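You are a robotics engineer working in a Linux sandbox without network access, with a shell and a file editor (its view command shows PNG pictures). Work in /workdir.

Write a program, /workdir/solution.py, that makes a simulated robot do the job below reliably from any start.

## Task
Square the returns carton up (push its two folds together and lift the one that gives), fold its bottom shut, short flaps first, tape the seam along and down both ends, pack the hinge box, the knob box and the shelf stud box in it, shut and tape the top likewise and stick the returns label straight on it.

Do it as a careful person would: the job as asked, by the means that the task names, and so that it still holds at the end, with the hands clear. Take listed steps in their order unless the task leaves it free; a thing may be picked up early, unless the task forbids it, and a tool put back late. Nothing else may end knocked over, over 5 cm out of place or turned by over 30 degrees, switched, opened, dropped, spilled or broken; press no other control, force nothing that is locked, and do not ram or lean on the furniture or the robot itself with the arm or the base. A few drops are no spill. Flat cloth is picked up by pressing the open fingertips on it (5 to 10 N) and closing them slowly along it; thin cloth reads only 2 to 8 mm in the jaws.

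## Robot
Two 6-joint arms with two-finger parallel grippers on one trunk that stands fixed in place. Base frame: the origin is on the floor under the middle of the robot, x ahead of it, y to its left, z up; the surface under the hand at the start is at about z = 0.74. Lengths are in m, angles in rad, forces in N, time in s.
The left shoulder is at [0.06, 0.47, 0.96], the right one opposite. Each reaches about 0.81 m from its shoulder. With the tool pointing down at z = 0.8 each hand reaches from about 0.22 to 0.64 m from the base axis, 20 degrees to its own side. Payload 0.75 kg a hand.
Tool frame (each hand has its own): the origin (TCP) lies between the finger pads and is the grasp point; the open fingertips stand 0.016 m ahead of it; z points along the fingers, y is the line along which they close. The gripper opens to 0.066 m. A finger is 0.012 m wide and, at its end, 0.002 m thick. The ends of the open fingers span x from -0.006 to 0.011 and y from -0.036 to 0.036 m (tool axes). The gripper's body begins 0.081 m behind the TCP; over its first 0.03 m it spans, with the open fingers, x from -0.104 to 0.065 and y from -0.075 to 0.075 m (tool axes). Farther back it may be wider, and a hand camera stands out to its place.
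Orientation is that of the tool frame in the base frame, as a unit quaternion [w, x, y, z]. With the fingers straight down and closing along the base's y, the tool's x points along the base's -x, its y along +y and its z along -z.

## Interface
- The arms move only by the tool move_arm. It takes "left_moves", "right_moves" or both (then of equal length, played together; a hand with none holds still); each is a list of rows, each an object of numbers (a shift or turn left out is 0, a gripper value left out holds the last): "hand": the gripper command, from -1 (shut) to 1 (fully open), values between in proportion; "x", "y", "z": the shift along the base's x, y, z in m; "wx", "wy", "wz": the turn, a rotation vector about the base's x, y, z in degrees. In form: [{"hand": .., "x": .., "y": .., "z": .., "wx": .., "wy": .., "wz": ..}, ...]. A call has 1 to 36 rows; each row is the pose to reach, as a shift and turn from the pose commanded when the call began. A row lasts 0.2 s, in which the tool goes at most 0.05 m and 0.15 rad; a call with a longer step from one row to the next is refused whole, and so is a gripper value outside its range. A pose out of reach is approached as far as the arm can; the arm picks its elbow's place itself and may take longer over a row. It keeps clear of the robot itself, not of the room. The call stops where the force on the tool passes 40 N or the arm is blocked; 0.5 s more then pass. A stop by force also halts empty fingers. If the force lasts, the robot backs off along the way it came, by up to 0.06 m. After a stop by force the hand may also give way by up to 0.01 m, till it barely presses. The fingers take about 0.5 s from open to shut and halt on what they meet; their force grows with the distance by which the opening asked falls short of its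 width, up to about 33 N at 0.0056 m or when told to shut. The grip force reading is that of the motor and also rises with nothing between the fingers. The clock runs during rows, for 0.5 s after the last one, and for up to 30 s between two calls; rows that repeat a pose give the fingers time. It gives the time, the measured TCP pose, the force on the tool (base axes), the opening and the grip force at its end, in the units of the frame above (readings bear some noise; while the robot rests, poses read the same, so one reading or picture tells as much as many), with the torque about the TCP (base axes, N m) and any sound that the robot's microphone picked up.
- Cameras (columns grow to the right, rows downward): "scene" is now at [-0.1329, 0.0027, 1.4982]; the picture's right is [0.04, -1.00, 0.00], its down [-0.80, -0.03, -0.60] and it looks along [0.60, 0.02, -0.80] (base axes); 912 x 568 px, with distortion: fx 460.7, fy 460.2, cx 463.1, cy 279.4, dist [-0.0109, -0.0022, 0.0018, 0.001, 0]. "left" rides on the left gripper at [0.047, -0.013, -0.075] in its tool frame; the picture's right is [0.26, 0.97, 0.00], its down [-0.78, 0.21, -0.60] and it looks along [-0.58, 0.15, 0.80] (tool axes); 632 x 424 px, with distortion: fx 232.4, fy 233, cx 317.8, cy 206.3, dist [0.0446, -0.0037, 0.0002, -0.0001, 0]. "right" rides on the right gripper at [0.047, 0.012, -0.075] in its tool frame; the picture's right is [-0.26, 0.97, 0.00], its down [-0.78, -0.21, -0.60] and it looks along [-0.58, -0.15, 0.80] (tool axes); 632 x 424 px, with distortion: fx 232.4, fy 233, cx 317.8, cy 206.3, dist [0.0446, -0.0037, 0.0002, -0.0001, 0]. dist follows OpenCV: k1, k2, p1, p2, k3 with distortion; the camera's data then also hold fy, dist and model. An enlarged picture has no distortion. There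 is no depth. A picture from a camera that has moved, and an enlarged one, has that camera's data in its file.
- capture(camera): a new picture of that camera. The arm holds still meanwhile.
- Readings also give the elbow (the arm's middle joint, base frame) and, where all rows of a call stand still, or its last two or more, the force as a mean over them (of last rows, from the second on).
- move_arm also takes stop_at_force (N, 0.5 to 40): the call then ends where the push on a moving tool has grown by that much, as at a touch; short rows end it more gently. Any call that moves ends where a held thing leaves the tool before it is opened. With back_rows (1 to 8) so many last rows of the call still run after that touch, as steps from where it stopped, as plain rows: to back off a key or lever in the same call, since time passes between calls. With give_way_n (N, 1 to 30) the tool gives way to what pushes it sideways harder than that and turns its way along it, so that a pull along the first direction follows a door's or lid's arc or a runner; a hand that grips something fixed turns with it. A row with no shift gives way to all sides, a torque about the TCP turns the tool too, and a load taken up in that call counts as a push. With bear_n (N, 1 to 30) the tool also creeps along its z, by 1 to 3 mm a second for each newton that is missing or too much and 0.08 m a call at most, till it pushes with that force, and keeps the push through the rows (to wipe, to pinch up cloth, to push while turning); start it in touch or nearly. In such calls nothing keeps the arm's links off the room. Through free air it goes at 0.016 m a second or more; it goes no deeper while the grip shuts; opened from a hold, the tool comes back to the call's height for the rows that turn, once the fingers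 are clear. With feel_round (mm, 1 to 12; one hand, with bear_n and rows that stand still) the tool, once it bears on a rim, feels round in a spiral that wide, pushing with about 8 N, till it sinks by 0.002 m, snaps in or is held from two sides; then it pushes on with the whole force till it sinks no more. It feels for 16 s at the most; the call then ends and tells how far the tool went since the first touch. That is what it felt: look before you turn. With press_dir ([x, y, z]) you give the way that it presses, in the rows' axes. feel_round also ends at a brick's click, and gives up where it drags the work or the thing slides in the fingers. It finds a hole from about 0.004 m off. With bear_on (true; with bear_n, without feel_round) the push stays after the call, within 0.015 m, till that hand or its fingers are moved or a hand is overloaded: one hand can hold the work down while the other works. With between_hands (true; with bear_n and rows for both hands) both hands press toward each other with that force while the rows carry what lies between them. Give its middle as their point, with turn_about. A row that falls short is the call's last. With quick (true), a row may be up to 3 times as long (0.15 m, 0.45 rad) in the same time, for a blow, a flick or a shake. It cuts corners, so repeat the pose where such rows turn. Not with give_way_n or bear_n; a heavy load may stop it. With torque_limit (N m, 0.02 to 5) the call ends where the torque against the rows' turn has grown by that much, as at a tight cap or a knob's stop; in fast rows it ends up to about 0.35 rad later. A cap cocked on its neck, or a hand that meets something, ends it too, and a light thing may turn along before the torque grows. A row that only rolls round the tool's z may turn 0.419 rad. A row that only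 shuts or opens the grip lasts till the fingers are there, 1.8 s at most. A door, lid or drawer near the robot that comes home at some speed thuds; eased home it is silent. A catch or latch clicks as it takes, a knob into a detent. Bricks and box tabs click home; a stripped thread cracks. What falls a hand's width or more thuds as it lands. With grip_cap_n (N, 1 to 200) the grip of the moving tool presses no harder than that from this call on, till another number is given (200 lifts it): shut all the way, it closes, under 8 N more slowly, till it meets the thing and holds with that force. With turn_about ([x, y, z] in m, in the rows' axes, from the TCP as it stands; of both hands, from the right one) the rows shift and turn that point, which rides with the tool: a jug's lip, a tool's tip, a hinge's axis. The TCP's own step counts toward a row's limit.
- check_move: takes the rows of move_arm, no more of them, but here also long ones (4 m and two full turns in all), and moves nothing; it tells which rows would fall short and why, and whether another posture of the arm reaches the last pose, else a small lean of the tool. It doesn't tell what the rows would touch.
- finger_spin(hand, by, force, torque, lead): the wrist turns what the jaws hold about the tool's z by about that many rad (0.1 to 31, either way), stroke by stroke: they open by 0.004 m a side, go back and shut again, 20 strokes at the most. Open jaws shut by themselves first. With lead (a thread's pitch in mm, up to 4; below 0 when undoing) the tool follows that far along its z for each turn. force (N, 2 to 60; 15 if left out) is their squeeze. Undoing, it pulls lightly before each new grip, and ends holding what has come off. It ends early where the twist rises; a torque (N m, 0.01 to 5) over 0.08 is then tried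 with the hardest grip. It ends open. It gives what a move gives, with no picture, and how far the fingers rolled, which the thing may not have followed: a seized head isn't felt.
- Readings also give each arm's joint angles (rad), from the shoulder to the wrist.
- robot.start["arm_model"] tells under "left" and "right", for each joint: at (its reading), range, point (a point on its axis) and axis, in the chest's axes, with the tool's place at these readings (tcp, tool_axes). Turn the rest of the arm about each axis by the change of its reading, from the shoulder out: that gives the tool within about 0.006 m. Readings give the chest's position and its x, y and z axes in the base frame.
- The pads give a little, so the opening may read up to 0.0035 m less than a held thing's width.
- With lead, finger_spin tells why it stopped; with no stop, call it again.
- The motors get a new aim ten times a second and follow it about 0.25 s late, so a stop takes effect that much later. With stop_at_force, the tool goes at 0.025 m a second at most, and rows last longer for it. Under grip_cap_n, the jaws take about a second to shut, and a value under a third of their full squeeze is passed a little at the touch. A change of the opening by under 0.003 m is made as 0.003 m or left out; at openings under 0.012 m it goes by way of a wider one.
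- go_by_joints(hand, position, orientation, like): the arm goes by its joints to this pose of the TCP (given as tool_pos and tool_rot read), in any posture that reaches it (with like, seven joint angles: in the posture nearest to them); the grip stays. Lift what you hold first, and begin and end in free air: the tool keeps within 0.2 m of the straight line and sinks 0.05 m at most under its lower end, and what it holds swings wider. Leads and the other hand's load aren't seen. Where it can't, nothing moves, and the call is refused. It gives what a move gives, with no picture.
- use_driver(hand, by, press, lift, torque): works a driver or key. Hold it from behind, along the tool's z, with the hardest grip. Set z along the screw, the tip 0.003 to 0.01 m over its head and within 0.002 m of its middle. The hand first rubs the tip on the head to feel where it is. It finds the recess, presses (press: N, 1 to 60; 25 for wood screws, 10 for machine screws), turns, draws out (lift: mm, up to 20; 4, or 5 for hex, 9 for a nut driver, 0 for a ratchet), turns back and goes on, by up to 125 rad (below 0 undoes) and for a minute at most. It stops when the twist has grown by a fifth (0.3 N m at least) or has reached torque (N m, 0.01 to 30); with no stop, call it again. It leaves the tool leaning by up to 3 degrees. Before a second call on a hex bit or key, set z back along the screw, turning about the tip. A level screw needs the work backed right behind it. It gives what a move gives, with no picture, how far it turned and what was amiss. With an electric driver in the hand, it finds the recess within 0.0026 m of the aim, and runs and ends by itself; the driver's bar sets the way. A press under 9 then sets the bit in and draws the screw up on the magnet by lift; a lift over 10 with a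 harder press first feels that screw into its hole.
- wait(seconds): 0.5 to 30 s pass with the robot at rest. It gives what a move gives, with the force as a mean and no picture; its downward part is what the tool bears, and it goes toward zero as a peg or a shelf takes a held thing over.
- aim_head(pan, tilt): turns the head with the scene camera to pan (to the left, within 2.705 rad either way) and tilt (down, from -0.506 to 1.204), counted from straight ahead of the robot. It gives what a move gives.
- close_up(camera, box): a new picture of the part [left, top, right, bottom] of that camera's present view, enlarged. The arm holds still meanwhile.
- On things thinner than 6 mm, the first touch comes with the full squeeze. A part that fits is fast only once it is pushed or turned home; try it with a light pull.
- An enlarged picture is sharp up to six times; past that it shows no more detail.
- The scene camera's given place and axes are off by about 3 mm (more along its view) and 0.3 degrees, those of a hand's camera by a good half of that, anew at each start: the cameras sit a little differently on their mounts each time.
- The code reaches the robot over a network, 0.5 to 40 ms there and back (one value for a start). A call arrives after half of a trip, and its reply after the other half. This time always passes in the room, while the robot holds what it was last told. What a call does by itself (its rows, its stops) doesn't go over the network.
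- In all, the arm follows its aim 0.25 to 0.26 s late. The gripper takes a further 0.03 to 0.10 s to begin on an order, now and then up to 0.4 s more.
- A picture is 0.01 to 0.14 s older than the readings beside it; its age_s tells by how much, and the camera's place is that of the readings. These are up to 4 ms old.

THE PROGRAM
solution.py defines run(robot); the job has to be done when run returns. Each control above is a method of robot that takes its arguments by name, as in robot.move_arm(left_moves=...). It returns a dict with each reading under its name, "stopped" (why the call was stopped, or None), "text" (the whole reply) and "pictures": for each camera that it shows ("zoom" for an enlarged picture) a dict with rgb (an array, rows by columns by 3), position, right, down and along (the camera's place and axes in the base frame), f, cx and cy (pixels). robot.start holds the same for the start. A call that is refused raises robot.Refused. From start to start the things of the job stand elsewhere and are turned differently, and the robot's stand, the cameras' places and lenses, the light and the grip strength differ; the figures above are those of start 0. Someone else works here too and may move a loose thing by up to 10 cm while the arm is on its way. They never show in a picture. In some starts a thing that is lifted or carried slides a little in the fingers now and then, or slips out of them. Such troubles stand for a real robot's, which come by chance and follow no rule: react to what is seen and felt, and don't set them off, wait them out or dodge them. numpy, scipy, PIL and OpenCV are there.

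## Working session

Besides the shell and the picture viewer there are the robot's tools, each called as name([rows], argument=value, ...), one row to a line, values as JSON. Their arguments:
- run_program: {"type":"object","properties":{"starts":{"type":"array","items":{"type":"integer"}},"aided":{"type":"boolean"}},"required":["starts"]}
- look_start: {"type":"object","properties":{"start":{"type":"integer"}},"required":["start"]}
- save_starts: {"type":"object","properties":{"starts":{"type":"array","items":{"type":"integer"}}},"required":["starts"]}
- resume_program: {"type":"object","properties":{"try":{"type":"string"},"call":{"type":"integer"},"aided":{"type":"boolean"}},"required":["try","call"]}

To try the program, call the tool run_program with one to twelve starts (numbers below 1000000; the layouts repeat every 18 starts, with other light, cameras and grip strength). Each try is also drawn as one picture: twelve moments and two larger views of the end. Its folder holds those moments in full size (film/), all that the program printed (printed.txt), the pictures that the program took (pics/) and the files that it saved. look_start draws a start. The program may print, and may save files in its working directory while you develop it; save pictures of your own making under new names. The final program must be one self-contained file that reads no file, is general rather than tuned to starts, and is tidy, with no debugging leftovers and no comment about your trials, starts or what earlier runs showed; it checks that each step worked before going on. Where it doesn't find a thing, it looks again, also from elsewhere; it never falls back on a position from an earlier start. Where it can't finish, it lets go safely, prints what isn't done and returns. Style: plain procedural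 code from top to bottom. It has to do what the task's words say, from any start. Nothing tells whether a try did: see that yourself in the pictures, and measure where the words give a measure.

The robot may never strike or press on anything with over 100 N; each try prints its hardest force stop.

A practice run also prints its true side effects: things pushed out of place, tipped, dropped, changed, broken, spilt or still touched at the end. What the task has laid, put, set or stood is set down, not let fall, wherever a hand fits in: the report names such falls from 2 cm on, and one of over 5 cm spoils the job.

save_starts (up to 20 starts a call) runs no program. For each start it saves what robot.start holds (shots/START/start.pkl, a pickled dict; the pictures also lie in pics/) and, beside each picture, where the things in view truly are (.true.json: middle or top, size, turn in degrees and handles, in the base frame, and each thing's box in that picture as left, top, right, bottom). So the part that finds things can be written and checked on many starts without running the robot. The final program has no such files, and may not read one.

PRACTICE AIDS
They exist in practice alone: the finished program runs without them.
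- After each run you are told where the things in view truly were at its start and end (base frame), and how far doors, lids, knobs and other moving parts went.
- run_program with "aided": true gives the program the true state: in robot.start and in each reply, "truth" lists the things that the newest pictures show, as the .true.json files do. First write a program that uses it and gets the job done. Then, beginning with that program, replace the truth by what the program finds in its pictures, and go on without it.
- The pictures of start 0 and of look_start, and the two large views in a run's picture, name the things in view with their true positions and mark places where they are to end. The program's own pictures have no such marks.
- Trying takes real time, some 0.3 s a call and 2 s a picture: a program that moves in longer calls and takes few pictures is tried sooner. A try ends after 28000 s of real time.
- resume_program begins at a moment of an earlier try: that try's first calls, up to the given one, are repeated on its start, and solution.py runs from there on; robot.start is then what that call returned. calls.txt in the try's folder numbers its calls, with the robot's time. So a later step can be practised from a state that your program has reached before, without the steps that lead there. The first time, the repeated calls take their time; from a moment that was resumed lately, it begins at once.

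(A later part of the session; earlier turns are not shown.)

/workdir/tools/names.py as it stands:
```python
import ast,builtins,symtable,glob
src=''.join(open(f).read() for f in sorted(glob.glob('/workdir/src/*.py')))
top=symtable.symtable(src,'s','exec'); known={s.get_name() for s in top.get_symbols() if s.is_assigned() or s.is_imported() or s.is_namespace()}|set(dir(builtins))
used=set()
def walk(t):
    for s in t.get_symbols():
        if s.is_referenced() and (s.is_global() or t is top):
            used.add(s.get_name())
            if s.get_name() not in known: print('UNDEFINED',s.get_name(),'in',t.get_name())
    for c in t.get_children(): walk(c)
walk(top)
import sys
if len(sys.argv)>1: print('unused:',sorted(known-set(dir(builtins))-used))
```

```bash
cd /workdir && ls && wc -l src/*.py
```

```text
__pycache__
b.sh
b_old.sh
dev
e.sh
lf.sh
m.png
m2.png
o.sh
p.sh
pics
r.sh
runs
s.sh
shots
solution.py
src
start0
t1.py
tools
   496 src/a_base.py
   393 src/b_vision.py
   267 src/c_poses.py
   113 src/d_places.py
   195 src/e_find.py
   160 src/f_boxes.py
   327 src/g_bottom.py
    95 src/h_tape.py
   153 src/i_tape.py
    42 src/j_pack.py
    65 src/k_label.py
    99 src/z_run.py
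  2405 total
```

```bash
cd /workdir && cat b.sh e.sh lf.sh && grep -n "^def " src/*.py | awk -F'def ' '{split($1,a,":"); printf "%s:%s ", a[1], $2; print ""}' | sed 's/src\///' | awk -F: '{f=$1; $1=""; if (f!=p) {printf "\n== %s\n", f; p=f}; sub(/\(.*/,"",$0); printf "%s", $0}'
```

```text
#!/bin/bash
# b.sh [-r rundir call] 'plan code'  : dev build (src + harness);  b.sh final : the real program
cd /workdir
if [ "$1" = "final" ]; then cat src/*.py > solution.py; python3 -m py_compile solution.py && echo built final; exit; fi
python3 - "$@" <<'P'
import sys,pickle,base64,zlib,glob
a=sys.argv[1:]; B=0; ST=[]
while a and a[0]=='-r':
    st=pickle.load(open(sorted(glob.glob('runs/%s*'%a[1]))[0]+'/states.pkl','rb'))[int(a[2])]; d=pickle.loads(st); r=d['reading']
    d.setdefault('misses',{'flap':0,'label':0}); st=pickle.dumps(d)
    if 'drawings' not in d:
        d['drawings']=pickle.load(open('dev/drawings.pkl','rb'))[int(a[1].split('start')[1])]; st=pickle.dumps(d)
    ST.append((int(a[2]),[float(v) for v in list(r['left_tool_pos'])+list(r['right_tool_pos'])+[r['t']/1000]],base64.b64encode(zlib.compress(st)).decode())); a=a[3:]
trace='get_bearings hang_gun shift_box drag_flat push_folds stand_up make_square lay_short_flaps sink_short_flaps arrange fold_short fold_long take_gun put_gun_back tape_seam turn_over spread_flaps pack_box take_label stick_label'
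src=''.join(open(f).read() for f in sorted(glob.glob('src/*.py')))
open('solution.py','w').write(src+'\n_BASE = %d; _STATE = %r; _PLAN = %r; _TRACE = %r\n'%(B,ST,a[0] if a else '',trace)+open('dev/harness.py').read())
P
python3 -c "exec(open('solution.py').read())" && python3 tools/names.py && echo built
#!/bin/bash
# e.sh run... : events only, with the MARK before each
cd /workdir; for r in "$@"; do echo "== $r"; grep -E 'MARK|MOVED|Try|STOP|SHORT|approach|SOUND|Stopped|refused' runs/$r/log.txt | sed 's/  */ /g; s/\[ /[/g; s/ real=[0-9]*//; s/ t\[[^]]*\]//; s/ th[0-9].*//; s/array//g; s/np.float64//g; s/\(\.[0-9]\{3\}\)[0-9]*/\1/g; s/ hand out of reach, approached as far as the arm can: row [0-9]*//; s/; the commanded pose.*//; s/(the readings.*//; s/stopped in //; s/the force on the tool passed its limit at//; s/Trying again, because/TRY/' | cut -c1-${W:-130} | awk '/^MARK/{m=$2":"$3; next}{if(m!="")printf "[%s] ", m; m=""; print}'; done
f () 
{ 
    awk -v a="$2" -v b="$3" '$0~a{f=1} f; $0~b{if(f)exit}' runs/$1/log.txt | grep -vE '^    #' | tr -s ' ' | sed 's/ real=[0-9]*//; s/ th[0-9].*//; s/\. / /g; s/\.\]/]/g; s/\[ /[/g; s/ t=[0-9]*//' | cut -c1-${W:-90}
}

== a_base.py
 vec unit sin cos heading bearing wrap turn turn_between part_turn at_height axes leaning tip_at shifted gripping jaws shoulder joints tool_poses block distance clearance obstacles hand_points ease easiest require call as_read offset measured opening force untrimmed aim lag within_reach take_stock drive move move_both nudge grip retrim settle ease_off relief bear_through lower posture swing raised route travel rest_pose stand_clear press pinch_between start_up
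== b_vision.py
 cuboid drum gun_parts panels lying_panels standing_panels project on_level sample log_colour wood_colour sort_colours view_axes shifted_view true_view look look_close morph patches hull middle_of find_fingertip draw fit on_table find_cuboid box_masks find_box box_inside label_masks find_label find_laid_label lying_gun find_gun find_hanging_gun find_tape find_table find_carton
== c_poses.py
 dragging showing on_box at_folds on_flap upper_hinge standing_up short_flap_pinch folding first_folds deep_folds closing turning turning_round lid on_lid holding_seam backing gun_axes gun_in_hand roller_in_hand gun_load holding_gun rolling_up hanging taping rolling_over flipping releasing beside spreading in_carton entering short_folds long_folds holding_label at_feeder label_spot dabbing
== d_places.py
 footprint to_square to_stand to_fold_short to_turn to_tape to_shut to_lift to_pack to_label margin choose suits plan_work
== e_find.py
 face search see box_block see_box peer_for_box see_label see_gun note_carton see_carton follow_carton approach see_flat see_tube see_standing survey adopt calibrate get_bearings
== f_boxes.py
 astride box_grasp rough_grasps take_box set_down put_box_back leeway parking_place drag_box carry_box shift_box clear_boxes
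== g_bottom.py
 drag_flat place_flat fold_span close_in push_folds lying_tube see_lying stand_up make_square lay_short_flaps sink_short_flaps stroke arrange spread_flaps fold_short crease_long draw_back hold_seam flap_raised fold_long
== h_tape.py
 gun_way carry_gun grip_gun same_lie hang_gun ready_gun take_gun put_gun_back
== i_tape.py
 roller_point twist sight_gun land_roller tape_top press_wall tape_wall tape_gaps tape_half hold_carton tape_seam
== j_pack.py
 turn_over pack_box
== k_label.py
 label_ways take_label stick_label
== z_run.py
 back_out let_go persist square_up shut_bottom pack shut_top label run
```

```bash
cd /workdir && cat src/a_base.py
```

```text
"""Squares up, packs, tapes and labels a returns carton with two arms.

Lengths are in metres and angles in degrees, joint angles in radians. A pose is
(TCP position, tool axes as columns, gripper command or None). For the carton,
u runs along its seam and n points to the left of u. A step that cannot go on
raises RuntimeError; run() then lets go and prints what is left undone.
"""
import cv2
import numpy as np
from scipy.optimize import least_squares, minimize
from scipy.spatial.transform import Rotation

X, Y, Z = np.eye(3)
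FLAT = np.array([1.0, 1.0, 0.0])
HANDS = ('left', 'right')
SIDE = {'left': 1, 'right': -1}
TABLE = 0.74

# The arm: upper arm, forearm, wrist to TCP, and the bend in the upper arm.
UPPER, FORE, TOOL, BEND = 0.3059, 0.3, 0.2, 0.1974
REACH = 0.601
TIP = np.array([0.0, 0.0, 0.016])
TIP_EDGE = np.array([0.011, 0.0, 0.016])
FINGERTIP = np.array([0.001, 0.0338, 0.015])
FINGER_END = np.array([(s * x, y, z) for s in (1, -1) for x, y, z in (
    (0.003, 0.033, 0.016), (0.003, 0.0348, 0.016), (0.0145, 0.033, -0.02), (0.0145, 0.0465, -0.02))])
GRIPPER = np.array(
    [(x, s * y, z) for s in (1, -1) for x, y, z in (
        (0.03, 0.075, -0.081), (-0.03, 0.075, -0.081), (0.03, 0.075, -0.105), (-0.03, 0.075, -0.105),
        (0, 0.075, -0.081), (0.065, 0.025, -0.075), (-0.104, 0.022, -0.081), (-0.12, 0.022, -0.14), (-0.065, 0.022, -0.1),
        (0.04, 0.04, -0.16), (0.04, 0.04, -0.23), (-0.04, 0.04, -0.23))])
FINGERS = np.array(
    [(x, s * y, z) for s in (1, -1) for x, y, z in (
        (0.002, 0.003, 0.016), (0.002, 0.013, -0.02), (0.025, 0.018, -0.055), (-0.025, 0.018, -0.055))])

# The robot, its last readings, the commanded poses and all that has been seen.
S = {}


# ---------------------------------------------------------------- geometry

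def vec(*values):
    return np.array(values, float)


def unit(v):
    return np.asarray(v, float) / np.linalg.norm(v)


def sin(degrees):
    return np.sin(np.radians(degrees))


def cos(degrees):
    return np.cos(np.radians(degrees))


def heading(degrees):
    return vec(cos(degrees), sin(degrees), 0)


def bearing(v):
    return np.degrees(np.arctan2(v[1], v[0]))


def wrap(degrees, period=360):
    return (degrees + period / 2) % period - period / 2


def turn(axis, degrees):
    return Rotation.from_rotvec(unit(axis) * np.radians(degrees)).as_matrix()


def turn_between(a, b):
    """Rotation vector (radians) that takes axes a to axes b."""
    return Rotation.from_matrix(b @ a.T).as_rotvec()


def part_turn(a, b, share):
    return Rotation.from_rotvec(turn_between(a, b) * share).as_matrix() @ a


def at_height(p, z):
    return vec(p[0], p[1], z)


def axes(z, x):
    """Tool axes with the fingers along z and the tool's x as near to x as can be."""
    z = unit(z)
    x = unit(x - z * (x @ z))
    return np.column_stack([x, np.cross(z, x), z])


def leaning(way, lean):
    """Fingers down, tipped by lean toward the level direction way, closing across it."""
    return axes(way * sin(lean) - Z * cos(lean), -way * cos(lean) - Z * sin(lean))


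def tip_at(point, R, grip=None, spot=TIP):
    """The pose that puts a spot of the tool on a point."""
    return point - R @ spot, R, grip


def shifted(pose, by):
    return pose[0] + by, pose[1], pose[2]


def gripping(pose, grip):
    return pose[0], pose[1], grip


def jaws(width):
    """Gripper command for an opening."""
    return float(np.clip(width / 0.033 - 1, -1, 1))


# ------------------------------------------------- kinematics and clearance

def shoulder(hand):
    return vec(0.06, 0.47 * SIDE[hand], 0.96)


def joints(hand, P, R):
    """Azimuth, the slopes of upper arm and forearm and the three wrist angles; and the wrist's distance."""
    wrist = P - TOOL * R[..., 2] - shoulder(hand)
    reach = np.linalg.norm(wrist, axis=-1)
    d = np.clip(reach, 0.05, UPPER + FORE - 1e-4)
    azimuth = np.arctan2(wrist[..., 1], wrist[..., 0])
    slope = np.arctan2(np.hypot(wrist[..., 0], wrist[..., 1]), wrist[..., 2])
    upper = slope - np.arccos((UPPER ** 2 + d * d - FORE ** 2) / (2 * UPPER * d))
    fore = slope + np.arccos((FORE ** 2 + d * d - UPPER ** 2) / (2 * FORE * d))
    base = Rotation.from_euler('ZY', np.stack([azimuth, fore], -1).reshape(-1, 2)).as_matrix()
    M = np.swapaxes(base.reshape(azimuth.shape + (3, 3)), -1, -2) @ R
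    return np.stack([azimuth, upper, fore, np.arctan2(M[..., 1, 2], M[..., 0, 2]),
                     np.arccos(np.clip(M[..., 2, 2], -1, 1)), np.arctan2(M[..., 2, 1], -M[..., 2, 0])], -1), reach


def tool_poses(hand, q):
    R = (Rotation.from_euler('ZY', q[:, [0, 2]]) * Rotation.from_euler('ZYZ', q[:, 3:])).as_matrix()
    out = UPPER * np.sin(q[:, 1]) + FORE * np.sin(q[:, 2])
    up = UPPER * np.cos(q[:, 1]) + FORE * np.cos(q[:, 2])
    return shoulder(hand) + np.stack([out * np.cos(q[:, 0]), out * np.sin(q[:, 0]), up], -1) + TOOL * R[..., 2], R


def block(centre, yaw, length, width, top):
    """An obstacle that stands on the table."""
    return vec(centre[0], centre[1], yaw, length / 2, width / 2, top)


def distance(points, blocks):
    """Distance of each point from the nearest block, below zero inside."""
    nearest = np.full(points.shape[:-1], 1.0)
    for x, y, yaw, a, b, top in blocks:
        dx, dy = points[..., 0] - x, points[..., 1] - y
        gaps = np.stack([np.abs(dx * cos(yaw) + dy * sin(yaw)) - a,
                         np.abs(dy * cos(yaw) - dx * sin(yaw)) - b, points[..., 2] - top])
        nearest = np.minimum(nearest, np.sqrt((np.maximum(gaps, 0) ** 2).sum(0)) + np.minimum(gaps.max(0), 0))
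    return nearest


def clearance(points, blocks, shifts):
    """Least distance of the points from the blocks, up to 0.04, for each level shift of them all."""
    least = np.full(len(shifts), 0.04)
    for one in blocks:
        low = points[points[:, 2] < one[5] + 0.04]
        if len(low) and len(shifts):
            least = np.minimum(least, distance(low + shifts[:, None], [one]).min(1))
    return least


def obstacles(*but):
    return [b for name, blocks in S['blocks'].items() if name not in but for b in blocks]


def hand_points(poses, load=()):
    """Points on the gripper, and on what it holds, for each pose."""
    clouds = []
    for p, R, grip in poses:
        fingers = FINGERS + np.sign(FINGERS) * Y * 0.0165 * (1 + (1 if grip is None else grip))
        clouds.append(p + np.vstack([GRIPPER, fingers, np.reshape(load, (-1, 3))]) @ R.T)
    return np.array(clouds)


def ease(hand, poses, blocks=(), shifts=np.zeros((1, 3)), load=()):
    """Least margin of the poses to the arm's limits and to the blocks, for each shift of them all."""
    P = np.array([pose[0] for pose in poses]) + shifts[:, None]
    q, reach = joints(hand, P, np.array([pose[1] for pose in poses]))
    margin = np.min([REACH - reach, reach - 0.206, 0.15 * (3.0 - np.abs(q[..., 3])),
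                     0.15 * (3.0 - np.abs(q[..., 5])), 0.15 * (2.17 - q[..., 4]), 0.15 * (q[..., 4] - 0.15),
                     0.15 * (1.21 + BEND - q[..., 1])], axis=(0, 2))
    hopeful = margin > -0.02
    points = hand_points(poses, load).reshape(-1, 3)
    margin[hopeful] = np.minimum(margin[hopeful], clearance(points, blocks, shifts[hopeful]))
    return margin


def easiest(hand, ways, blocks, enough=0.02):
    """The margin of the way, a list of poses, that suits the arm best, and its number; earlier ones go first."""
    margins = [min(ease(hand, way, blocks)[0], enough) for way in ways]
    return max(margins), int(np.argmax(margins))


# ------------------------------------------------------------------ motion

def require(condition, trouble):
    if not condition:
        raise RuntimeError(trouble)


def call(control, **arguments):
    robot = S['robot']
    try:
        reply = getattr(robot, control)(**arguments)
    except robot.Refused as refusal:
        raise RuntimeError('the robot refused %s: %s' % (control, refusal))
    if 'left_tool_pos' in reply:
        S['reading'] = reply
    return reply


def as_read(hand):
    w, x, y, z = S['reading'][hand + '_tool_rot']
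    return vec(*S['reading'][hand + '_tool_pos']), Rotation.from_quat([x, y, z, w]).as_matrix(), None


def offset(hand, pose, sign=1):
    """Where the hand truly is when its motors read this pose; with sign -1, what they read when it is there."""
    q = joints(hand, *pose[:2])[0]
    P, R = tool_poses(hand, np.array([q, q + sign * S['joint offsets'][hand]]))
    return pose[0] + P[1] - P[0], R[1], pose[2]


def measured(hand):
    return offset(hand, as_read(hand))


def opening(hand):
    return S['reading'][hand + '_opening']


def force(hand):
    return vec(*S['reading'][hand + '_contact_force'])


def untrimmed(hand):
    (p, R), (dp, dR) = S['command'][hand], S['trim'][hand]
    return p - dp, dR.T @ R, None


def aim(hand, by=(0, 0, 0), grip=None):
    """The pose that the hand was last sent to, shifted by some."""
    p, R, _ = offset(hand, untrimmed(hand))
    return p + by, R, grip


def lag(hand):
    """How far the working point, the TCP or the tape gun's roller, is held back from its command."""
    spot = roller_in_hand() if S['busy'][hand] == 'tape gun' else np.zeros(3)
    (p, R), (at, has, _) = S['command'][hand], as_read(hand)
    return p - at + (R - has) @ spot


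def within_reach(hand, p, R):
    wrist = p - TOOL * R[:, 2] - shoulder(hand)
    return p - wrist * max(1 - (REACH - 0.004) / np.linalg.norm(wrist), 0)


def take_stock(hands, fell_short):
    """After a stop the command is the measured pose; after a row that fell short it has to be set so."""
    for hand in hands:
        S['command'][hand], S['trim'][hand] = as_read(hand)[:2], (np.zeros(3), np.eye(3))
        if fell_short:
            try:
                call('go_by_joints', hand=hand, position=list(S['reading'][hand + '_tool_pos']),
                     orientation=list(S['reading'][hand + '_tool_rot']), like=list(S['reading'][hand + '_joint angles']))
            except RuntimeError as refusal:
                print(refusal)


def drive(ways, speed=0.2, spin=40, **options):
    """Takes the hands through poses, as their motors read them, straight and in step. False if they stopped short."""
    rows = {hand: [] for hand in ways}
    last = {hand: S['command'][hand] for hand in ways}
    for i in range(max(map(len, ways.values()))):
        goals = {}
        for hand, way in ways.items():
            p, R, grip = way[min(i, len(way) - 1)]
            R = S['trim'][hand][1] @ R
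            goals[hand] = within_reach(hand, p + S['trim'][hand][0], R), R, grip
        steps = max(1, int(np.ceil(5 * max(
            max(np.linalg.norm(p - last[hand][0]) / speed,
                np.degrees(np.linalg.norm(turn_between(last[hand][1], R))) / spin)
            for hand, (p, R, _) in goals.items()) - 1e-6)))
        for hand, (p, R, grip) in goals.items():
            p0, R0 = last[hand]
            rows[hand] += [(p0 + (p - p0) * k / steps, part_turn(R0, R, k / steps), grip) for k in range(1, steps + 1)]
            last[hand] = p, R
    for first in range(0, max(map(len, rows.values())), 36):
        arguments = {}
        for hand in ways:
            p0, R0 = S['command'][hand]
            arguments[hand + '_moves'] = [
                dict(zip(('x', 'y', 'z', 'wx', 'wy', 'wz'), np.r_[p - p0, np.degrees(turn_between(R0, R))].tolist()),
                     **({} if grip is None else {'hand': float(grip)}))
                for p, R, grip in rows[hand][first:first + 36]]
        reply = call('move_arm', **arguments, **options)
        S['stopped'] = reply['stopped']
        if reply['stopped'] or 'short by' in reply['text']:
            take_stock(HANDS if reply['stopped'] else ways, not reply['stopped'])
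            return False
        for hand in ways:
            S['command'][hand] = rows[hand][first:first + 36][-1][:2]
    return True


def move(left=None, right=None, **options):
    """Takes each hand to a pose or through a list of them."""
    return drive({hand: [offset(hand, pose, -1) for pose in (way if isinstance(way, list) else [way])]
                  for hand, way in zip(HANDS, (left, right)) if way}, **options)


def move_both(pairs, **options):
    return move([pair[0] for pair in pairs], [pair[1] for pair in pairs], **options)


def nudge(hands, by, **options):
    return move(**{hand: aim(hand, by) for hand in hands}, **options)


def grip(hands, command, squeeze=200):
    return move(**{hand: [aim(hand, grip=command)] * 5 for hand in hands}, grip_cap_n=squeeze)


def retrim(hand, dp, dR=np.eye(3)):
    """Adds to the offset that the hand's later poses get, and gives the pose to send it to anew."""
    goal = aim(hand)
    S['trim'][hand] = S['trim'][hand][0] + dp, dR @ S['trim'][hand][1]
    return goal


def settle(hands):
    """Trims the command until the soft arm reads where it was sent."""
    for _ in range(2):
        goals = {}
        for hand in hands:
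            (p, R, _), (at, has, _) = aim(hand), measured(hand)
            if np.linalg.norm(p - at) > 0.003 or np.linalg.norm(turn_between(has, R)) > 0.03:
                goals[hand] = retrim(hand, np.clip(p - at, -0.035, 0.035), R @ has.T)
        if not goals:
            return
        move(**goals)


def ease_off():
    """Drops what made up for a load; what stays makes up for the arms' own weight."""
    for hand in HANDS:
        S['trim'][hand] = Z * 0.008, S['trim'][hand][1]


def relief(hand, most):
    """The lift that eases a hand which bears down with more than this force."""
    return Z * 0.0003 * max(force(hand)[2] - most, 0)


def bear_through(pairs, most):
    """Takes both hands through their poses under a load, making up for their give. False if that passes most."""
    for pair in pairs:
        if not move_both([pair], speed=0.06) or max(np.linalg.norm(lag(hand)) for hand in HANDS) > most:
            return False
        for hand in HANDS:
            retrim(hand, 0.7 * (aim(hand)[0] - measured(hand)[0]))
    return True


def lower(hand, pose, slack=0.009):
    """Feels its way down to a pose, making up for the arm's drift. False if something holds the hand up."""
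    for _ in range(16):
        miss = pose[0] - measured(hand)[0]
        if miss[2] > -0.002 or lag(hand)[2] < -0.015 or force(hand)[2] > 18:
            break
        move(**{hand: (aim(hand)[0] + miss * FLAT * 0.7 + Z * max(miss[2], -0.009), pose[1], None)}, speed=0.05)
    retrim(hand, aim(hand)[0] - measured(hand)[0])
    return miss[2] > -slack


def posture(hand, pose, bent_back=False):
    """Joint angles for a pose, with the wrist bent the usual way or back."""
    q = joints(hand, *pose[:2])[0]
    return np.r_[q[:3], q[3] - np.pi * np.sign(q[3]), -q[4], q[5] - np.pi * np.sign(q[5])] if bent_back else q


def swing(hand, a, b):
    """Poses, a row apart, from one posture to another with all joints turning evenly."""
    P, R = tool_poses(hand, np.linspace(a, b, 101))
    turns = Rotation.from_matrix(R[1:] @ np.swapaxes(R[:-1], 1, 2)).magnitude()
    rows = np.cumsum(np.r_[0, np.maximum(np.linalg.norm(np.diff(P, axis=0), axis=1) / 0.045, turns / 0.14)])
    shares = np.interp(np.linspace(0, rows[-1], int(rows[-1]) + 2)[1:], rows, np.linspace(0, 1, 101))
    return [(p, R, None) for p, R in zip(*tool_poses(hand, a + np.outer(shares, b - a)))]


def raised(hand, pose, by):
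    """The pose lifted, and drawn in toward the shoulder as far as the reach demands."""
    wrist = pose[0] + Z * by - TOOL * pose[1][:, 2] - shoulder(hand)
    excess = np.hypot(*wrist[:2]) - np.sqrt(max((REACH - 0.005 - 0.15 * by) ** 2 - wrist[2] ** 2, 0.04))
    return shifted(pose, Z * by - unit(wrist * FLAT) * max(excess, 0)) if by else pose


def route(hand, goal):
    """A way to the goal over all obstacles: back and up as far as needed, across and down."""
    start, load, bent_back = untrimmed(hand), S['load'][hand], S['reading'][hand + '_joint angles'][5] < 0
    blocks = obstacles() + [block(X, 0, 4, 4, TABLE)]
    room = lambda clouds: distance(clouds, blocks).min(1)
    thirds = lambda rows: np.concatenate([rows[:-1] + np.diff(rows, axis=0) * k / 3 for k in (1, 2, 3)])
    lifts = ((0, 0), (0.05, 0), (0.04, 0.04), (0.1, 0), (0.1, 0.04), (0.17, 0), (0.16, 0.04), (0.25, 0))
    best = None
    for ends in sorted(((a, b) for a in lifts for b in lifts), key=np.sum):
        over = [raised(hand, shifted(pose, -back * pose[1][:, 2]), up) for pose, (up, back) in zip((start, goal), ends)]
        stations = [posture(hand, start, bent_back), posture(hand, over[0], bent_back),
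                    posture(hand, over[1]), posture(hand, goal)]
        way = [start] + [pose for a, b in zip(stations, stations[1:]) if (a != b).any() for pose in swing(hand, a, b)] + [goal]
        places = thirds(np.array([pose[0] for pose in way]))
        wanted = [room(hand_points([pose], load)) - 0.004 + 0.25 * np.linalg.norm((places - pose[0]) * FLAT, axis=1)
                  for pose in (start, goal)]
        trailing = np.clip(places[:, 2] - max(start[0][2], goal[0][2]), 0, 0.028)[:, None, None] * Z
        lack = np.maximum(np.minimum(np.minimum(*wanted), 0.03) - room(thirds(hand_points(way, load)) - trailing), 0)
        fault = np.linalg.norm(lack) - 3 * min(ease(hand, over)[0] + 0.02, 0)
        if best is None or fault < best[0] - 0.002:
            best = fault, way
        if fault < 0.002:
            break
    return [gripping(pose, goal[2]) for pose in best[1][1:]]


def travel(left=None, right=None, exact=True):
    """Brings the hands to poses in free air; where an arm falls short of a row, it goes on from there."""
    goals = {hand: goal for hand, goal in zip(HANDS, (left, right)) if goal}
    for _ in range(3):
        for hand in goals:
            S['trim'][hand] = Z * (GUN_SAG if S['busy'][hand] == 'tape gun' else 0), np.eye(3)
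        if drive({hand: route(hand, offset(hand, goal, -1)) for hand, goal in goals.items()}, 0.24, 42):
            return settle(goals if exact else [])
        require(not any(word in str(S['stopped']) for word in ('force', 'something')), 'an arm has met something on its way')
    require(all(np.linalg.norm(measured(hand)[0] - goal[0]) < 0.025 for hand, goal in goals.items()), 'an arm falls short')


def rest_pose(hand):
    out = heading(35 * SIDE[hand])
    return at_height(shoulder(hand) + out * 0.27, 1.03), leaning(out, 0), 1


def stand_clear(hands=HANDS):
    if hands:
        travel(**{hand: rest_pose(hand) for hand in hands}, exact=False)


def press(hands, depth, most=0.1, hardest=20):
    """Lowers the hands from free air until each has stalled and is held back by depth. False if one meets nothing.

    An arm at rest may stick for the first 0.02 of its command, so that much is not taken for a touch.
    """
    held, step = {hand: -0.02 for hand in hands}, max(depth / 2, 0.004)
    while most > 0:
        steps = {hand: np.clip(depth - held[hand], 0.003, step) for hand in hands
                 if (held[hand] < depth - 0.001 or lag(hand)[2] > -depth / 2) and force(hand)[2] < hardest}
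        if not steps:
            return True
        before, most = {hand: lag(hand)[2] for hand in steps}, most - max(steps.values())
        if not move(**{hand: aim(hand, -Z * steps[hand]) for hand in steps}, speed=0.05):
            break
        for hand in steps:
            grown = before[hand] - lag(hand)[2]
            held[hand] = held[hand] + grown if grown > steps[hand] * 0.45 or held[hand] > 0.006 else 0
    return False


def pinch_between(way, depth):
    """Brings the hands together, the right one along way, until what is between them holds them back by depth."""
    held = 0
    for _ in range(8):
        before = (lag('right') - lag('left')) @ way
        move(aim('left', -way * 0.003), aim('right', way * 0.003), speed=0.05)
        grown = (lag('right') - lag('left')) @ way - before
        held = held + grown if grown > 0.0036 or held > 0.005 else 0
        if held > depth:
            return


def start_up(robot):
    S.update(robot=robot, reading=robot.start, load={hand: () for hand in HANDS},
             busy={hand: None for hand in HANDS}, misses={'flap': 0, 'label': 0})
    S['gun in hand'], S['gun astray'], S['flaps'] = GUN_AS_TAKEN, False, (0, 0)
    S['eye offsets'], S['joint offsets'] = np.zeros(6), {hand: np.zeros(6) for hand in HANDS}
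    S['command'] = {hand: as_read(hand)[:2] for hand in HANDS}
    S['trim'] = {hand: (np.zeros(3), np.eye(3)) for hand in HANDS}
    S['blocks'] = {'robot': [block((-0.1, 0), 0, 0.578, 1.4, 0.834)]
                   + [block(shoulder(hand), 0, 0.14, 0.14, 1.0) for hand in HANDS]}
```

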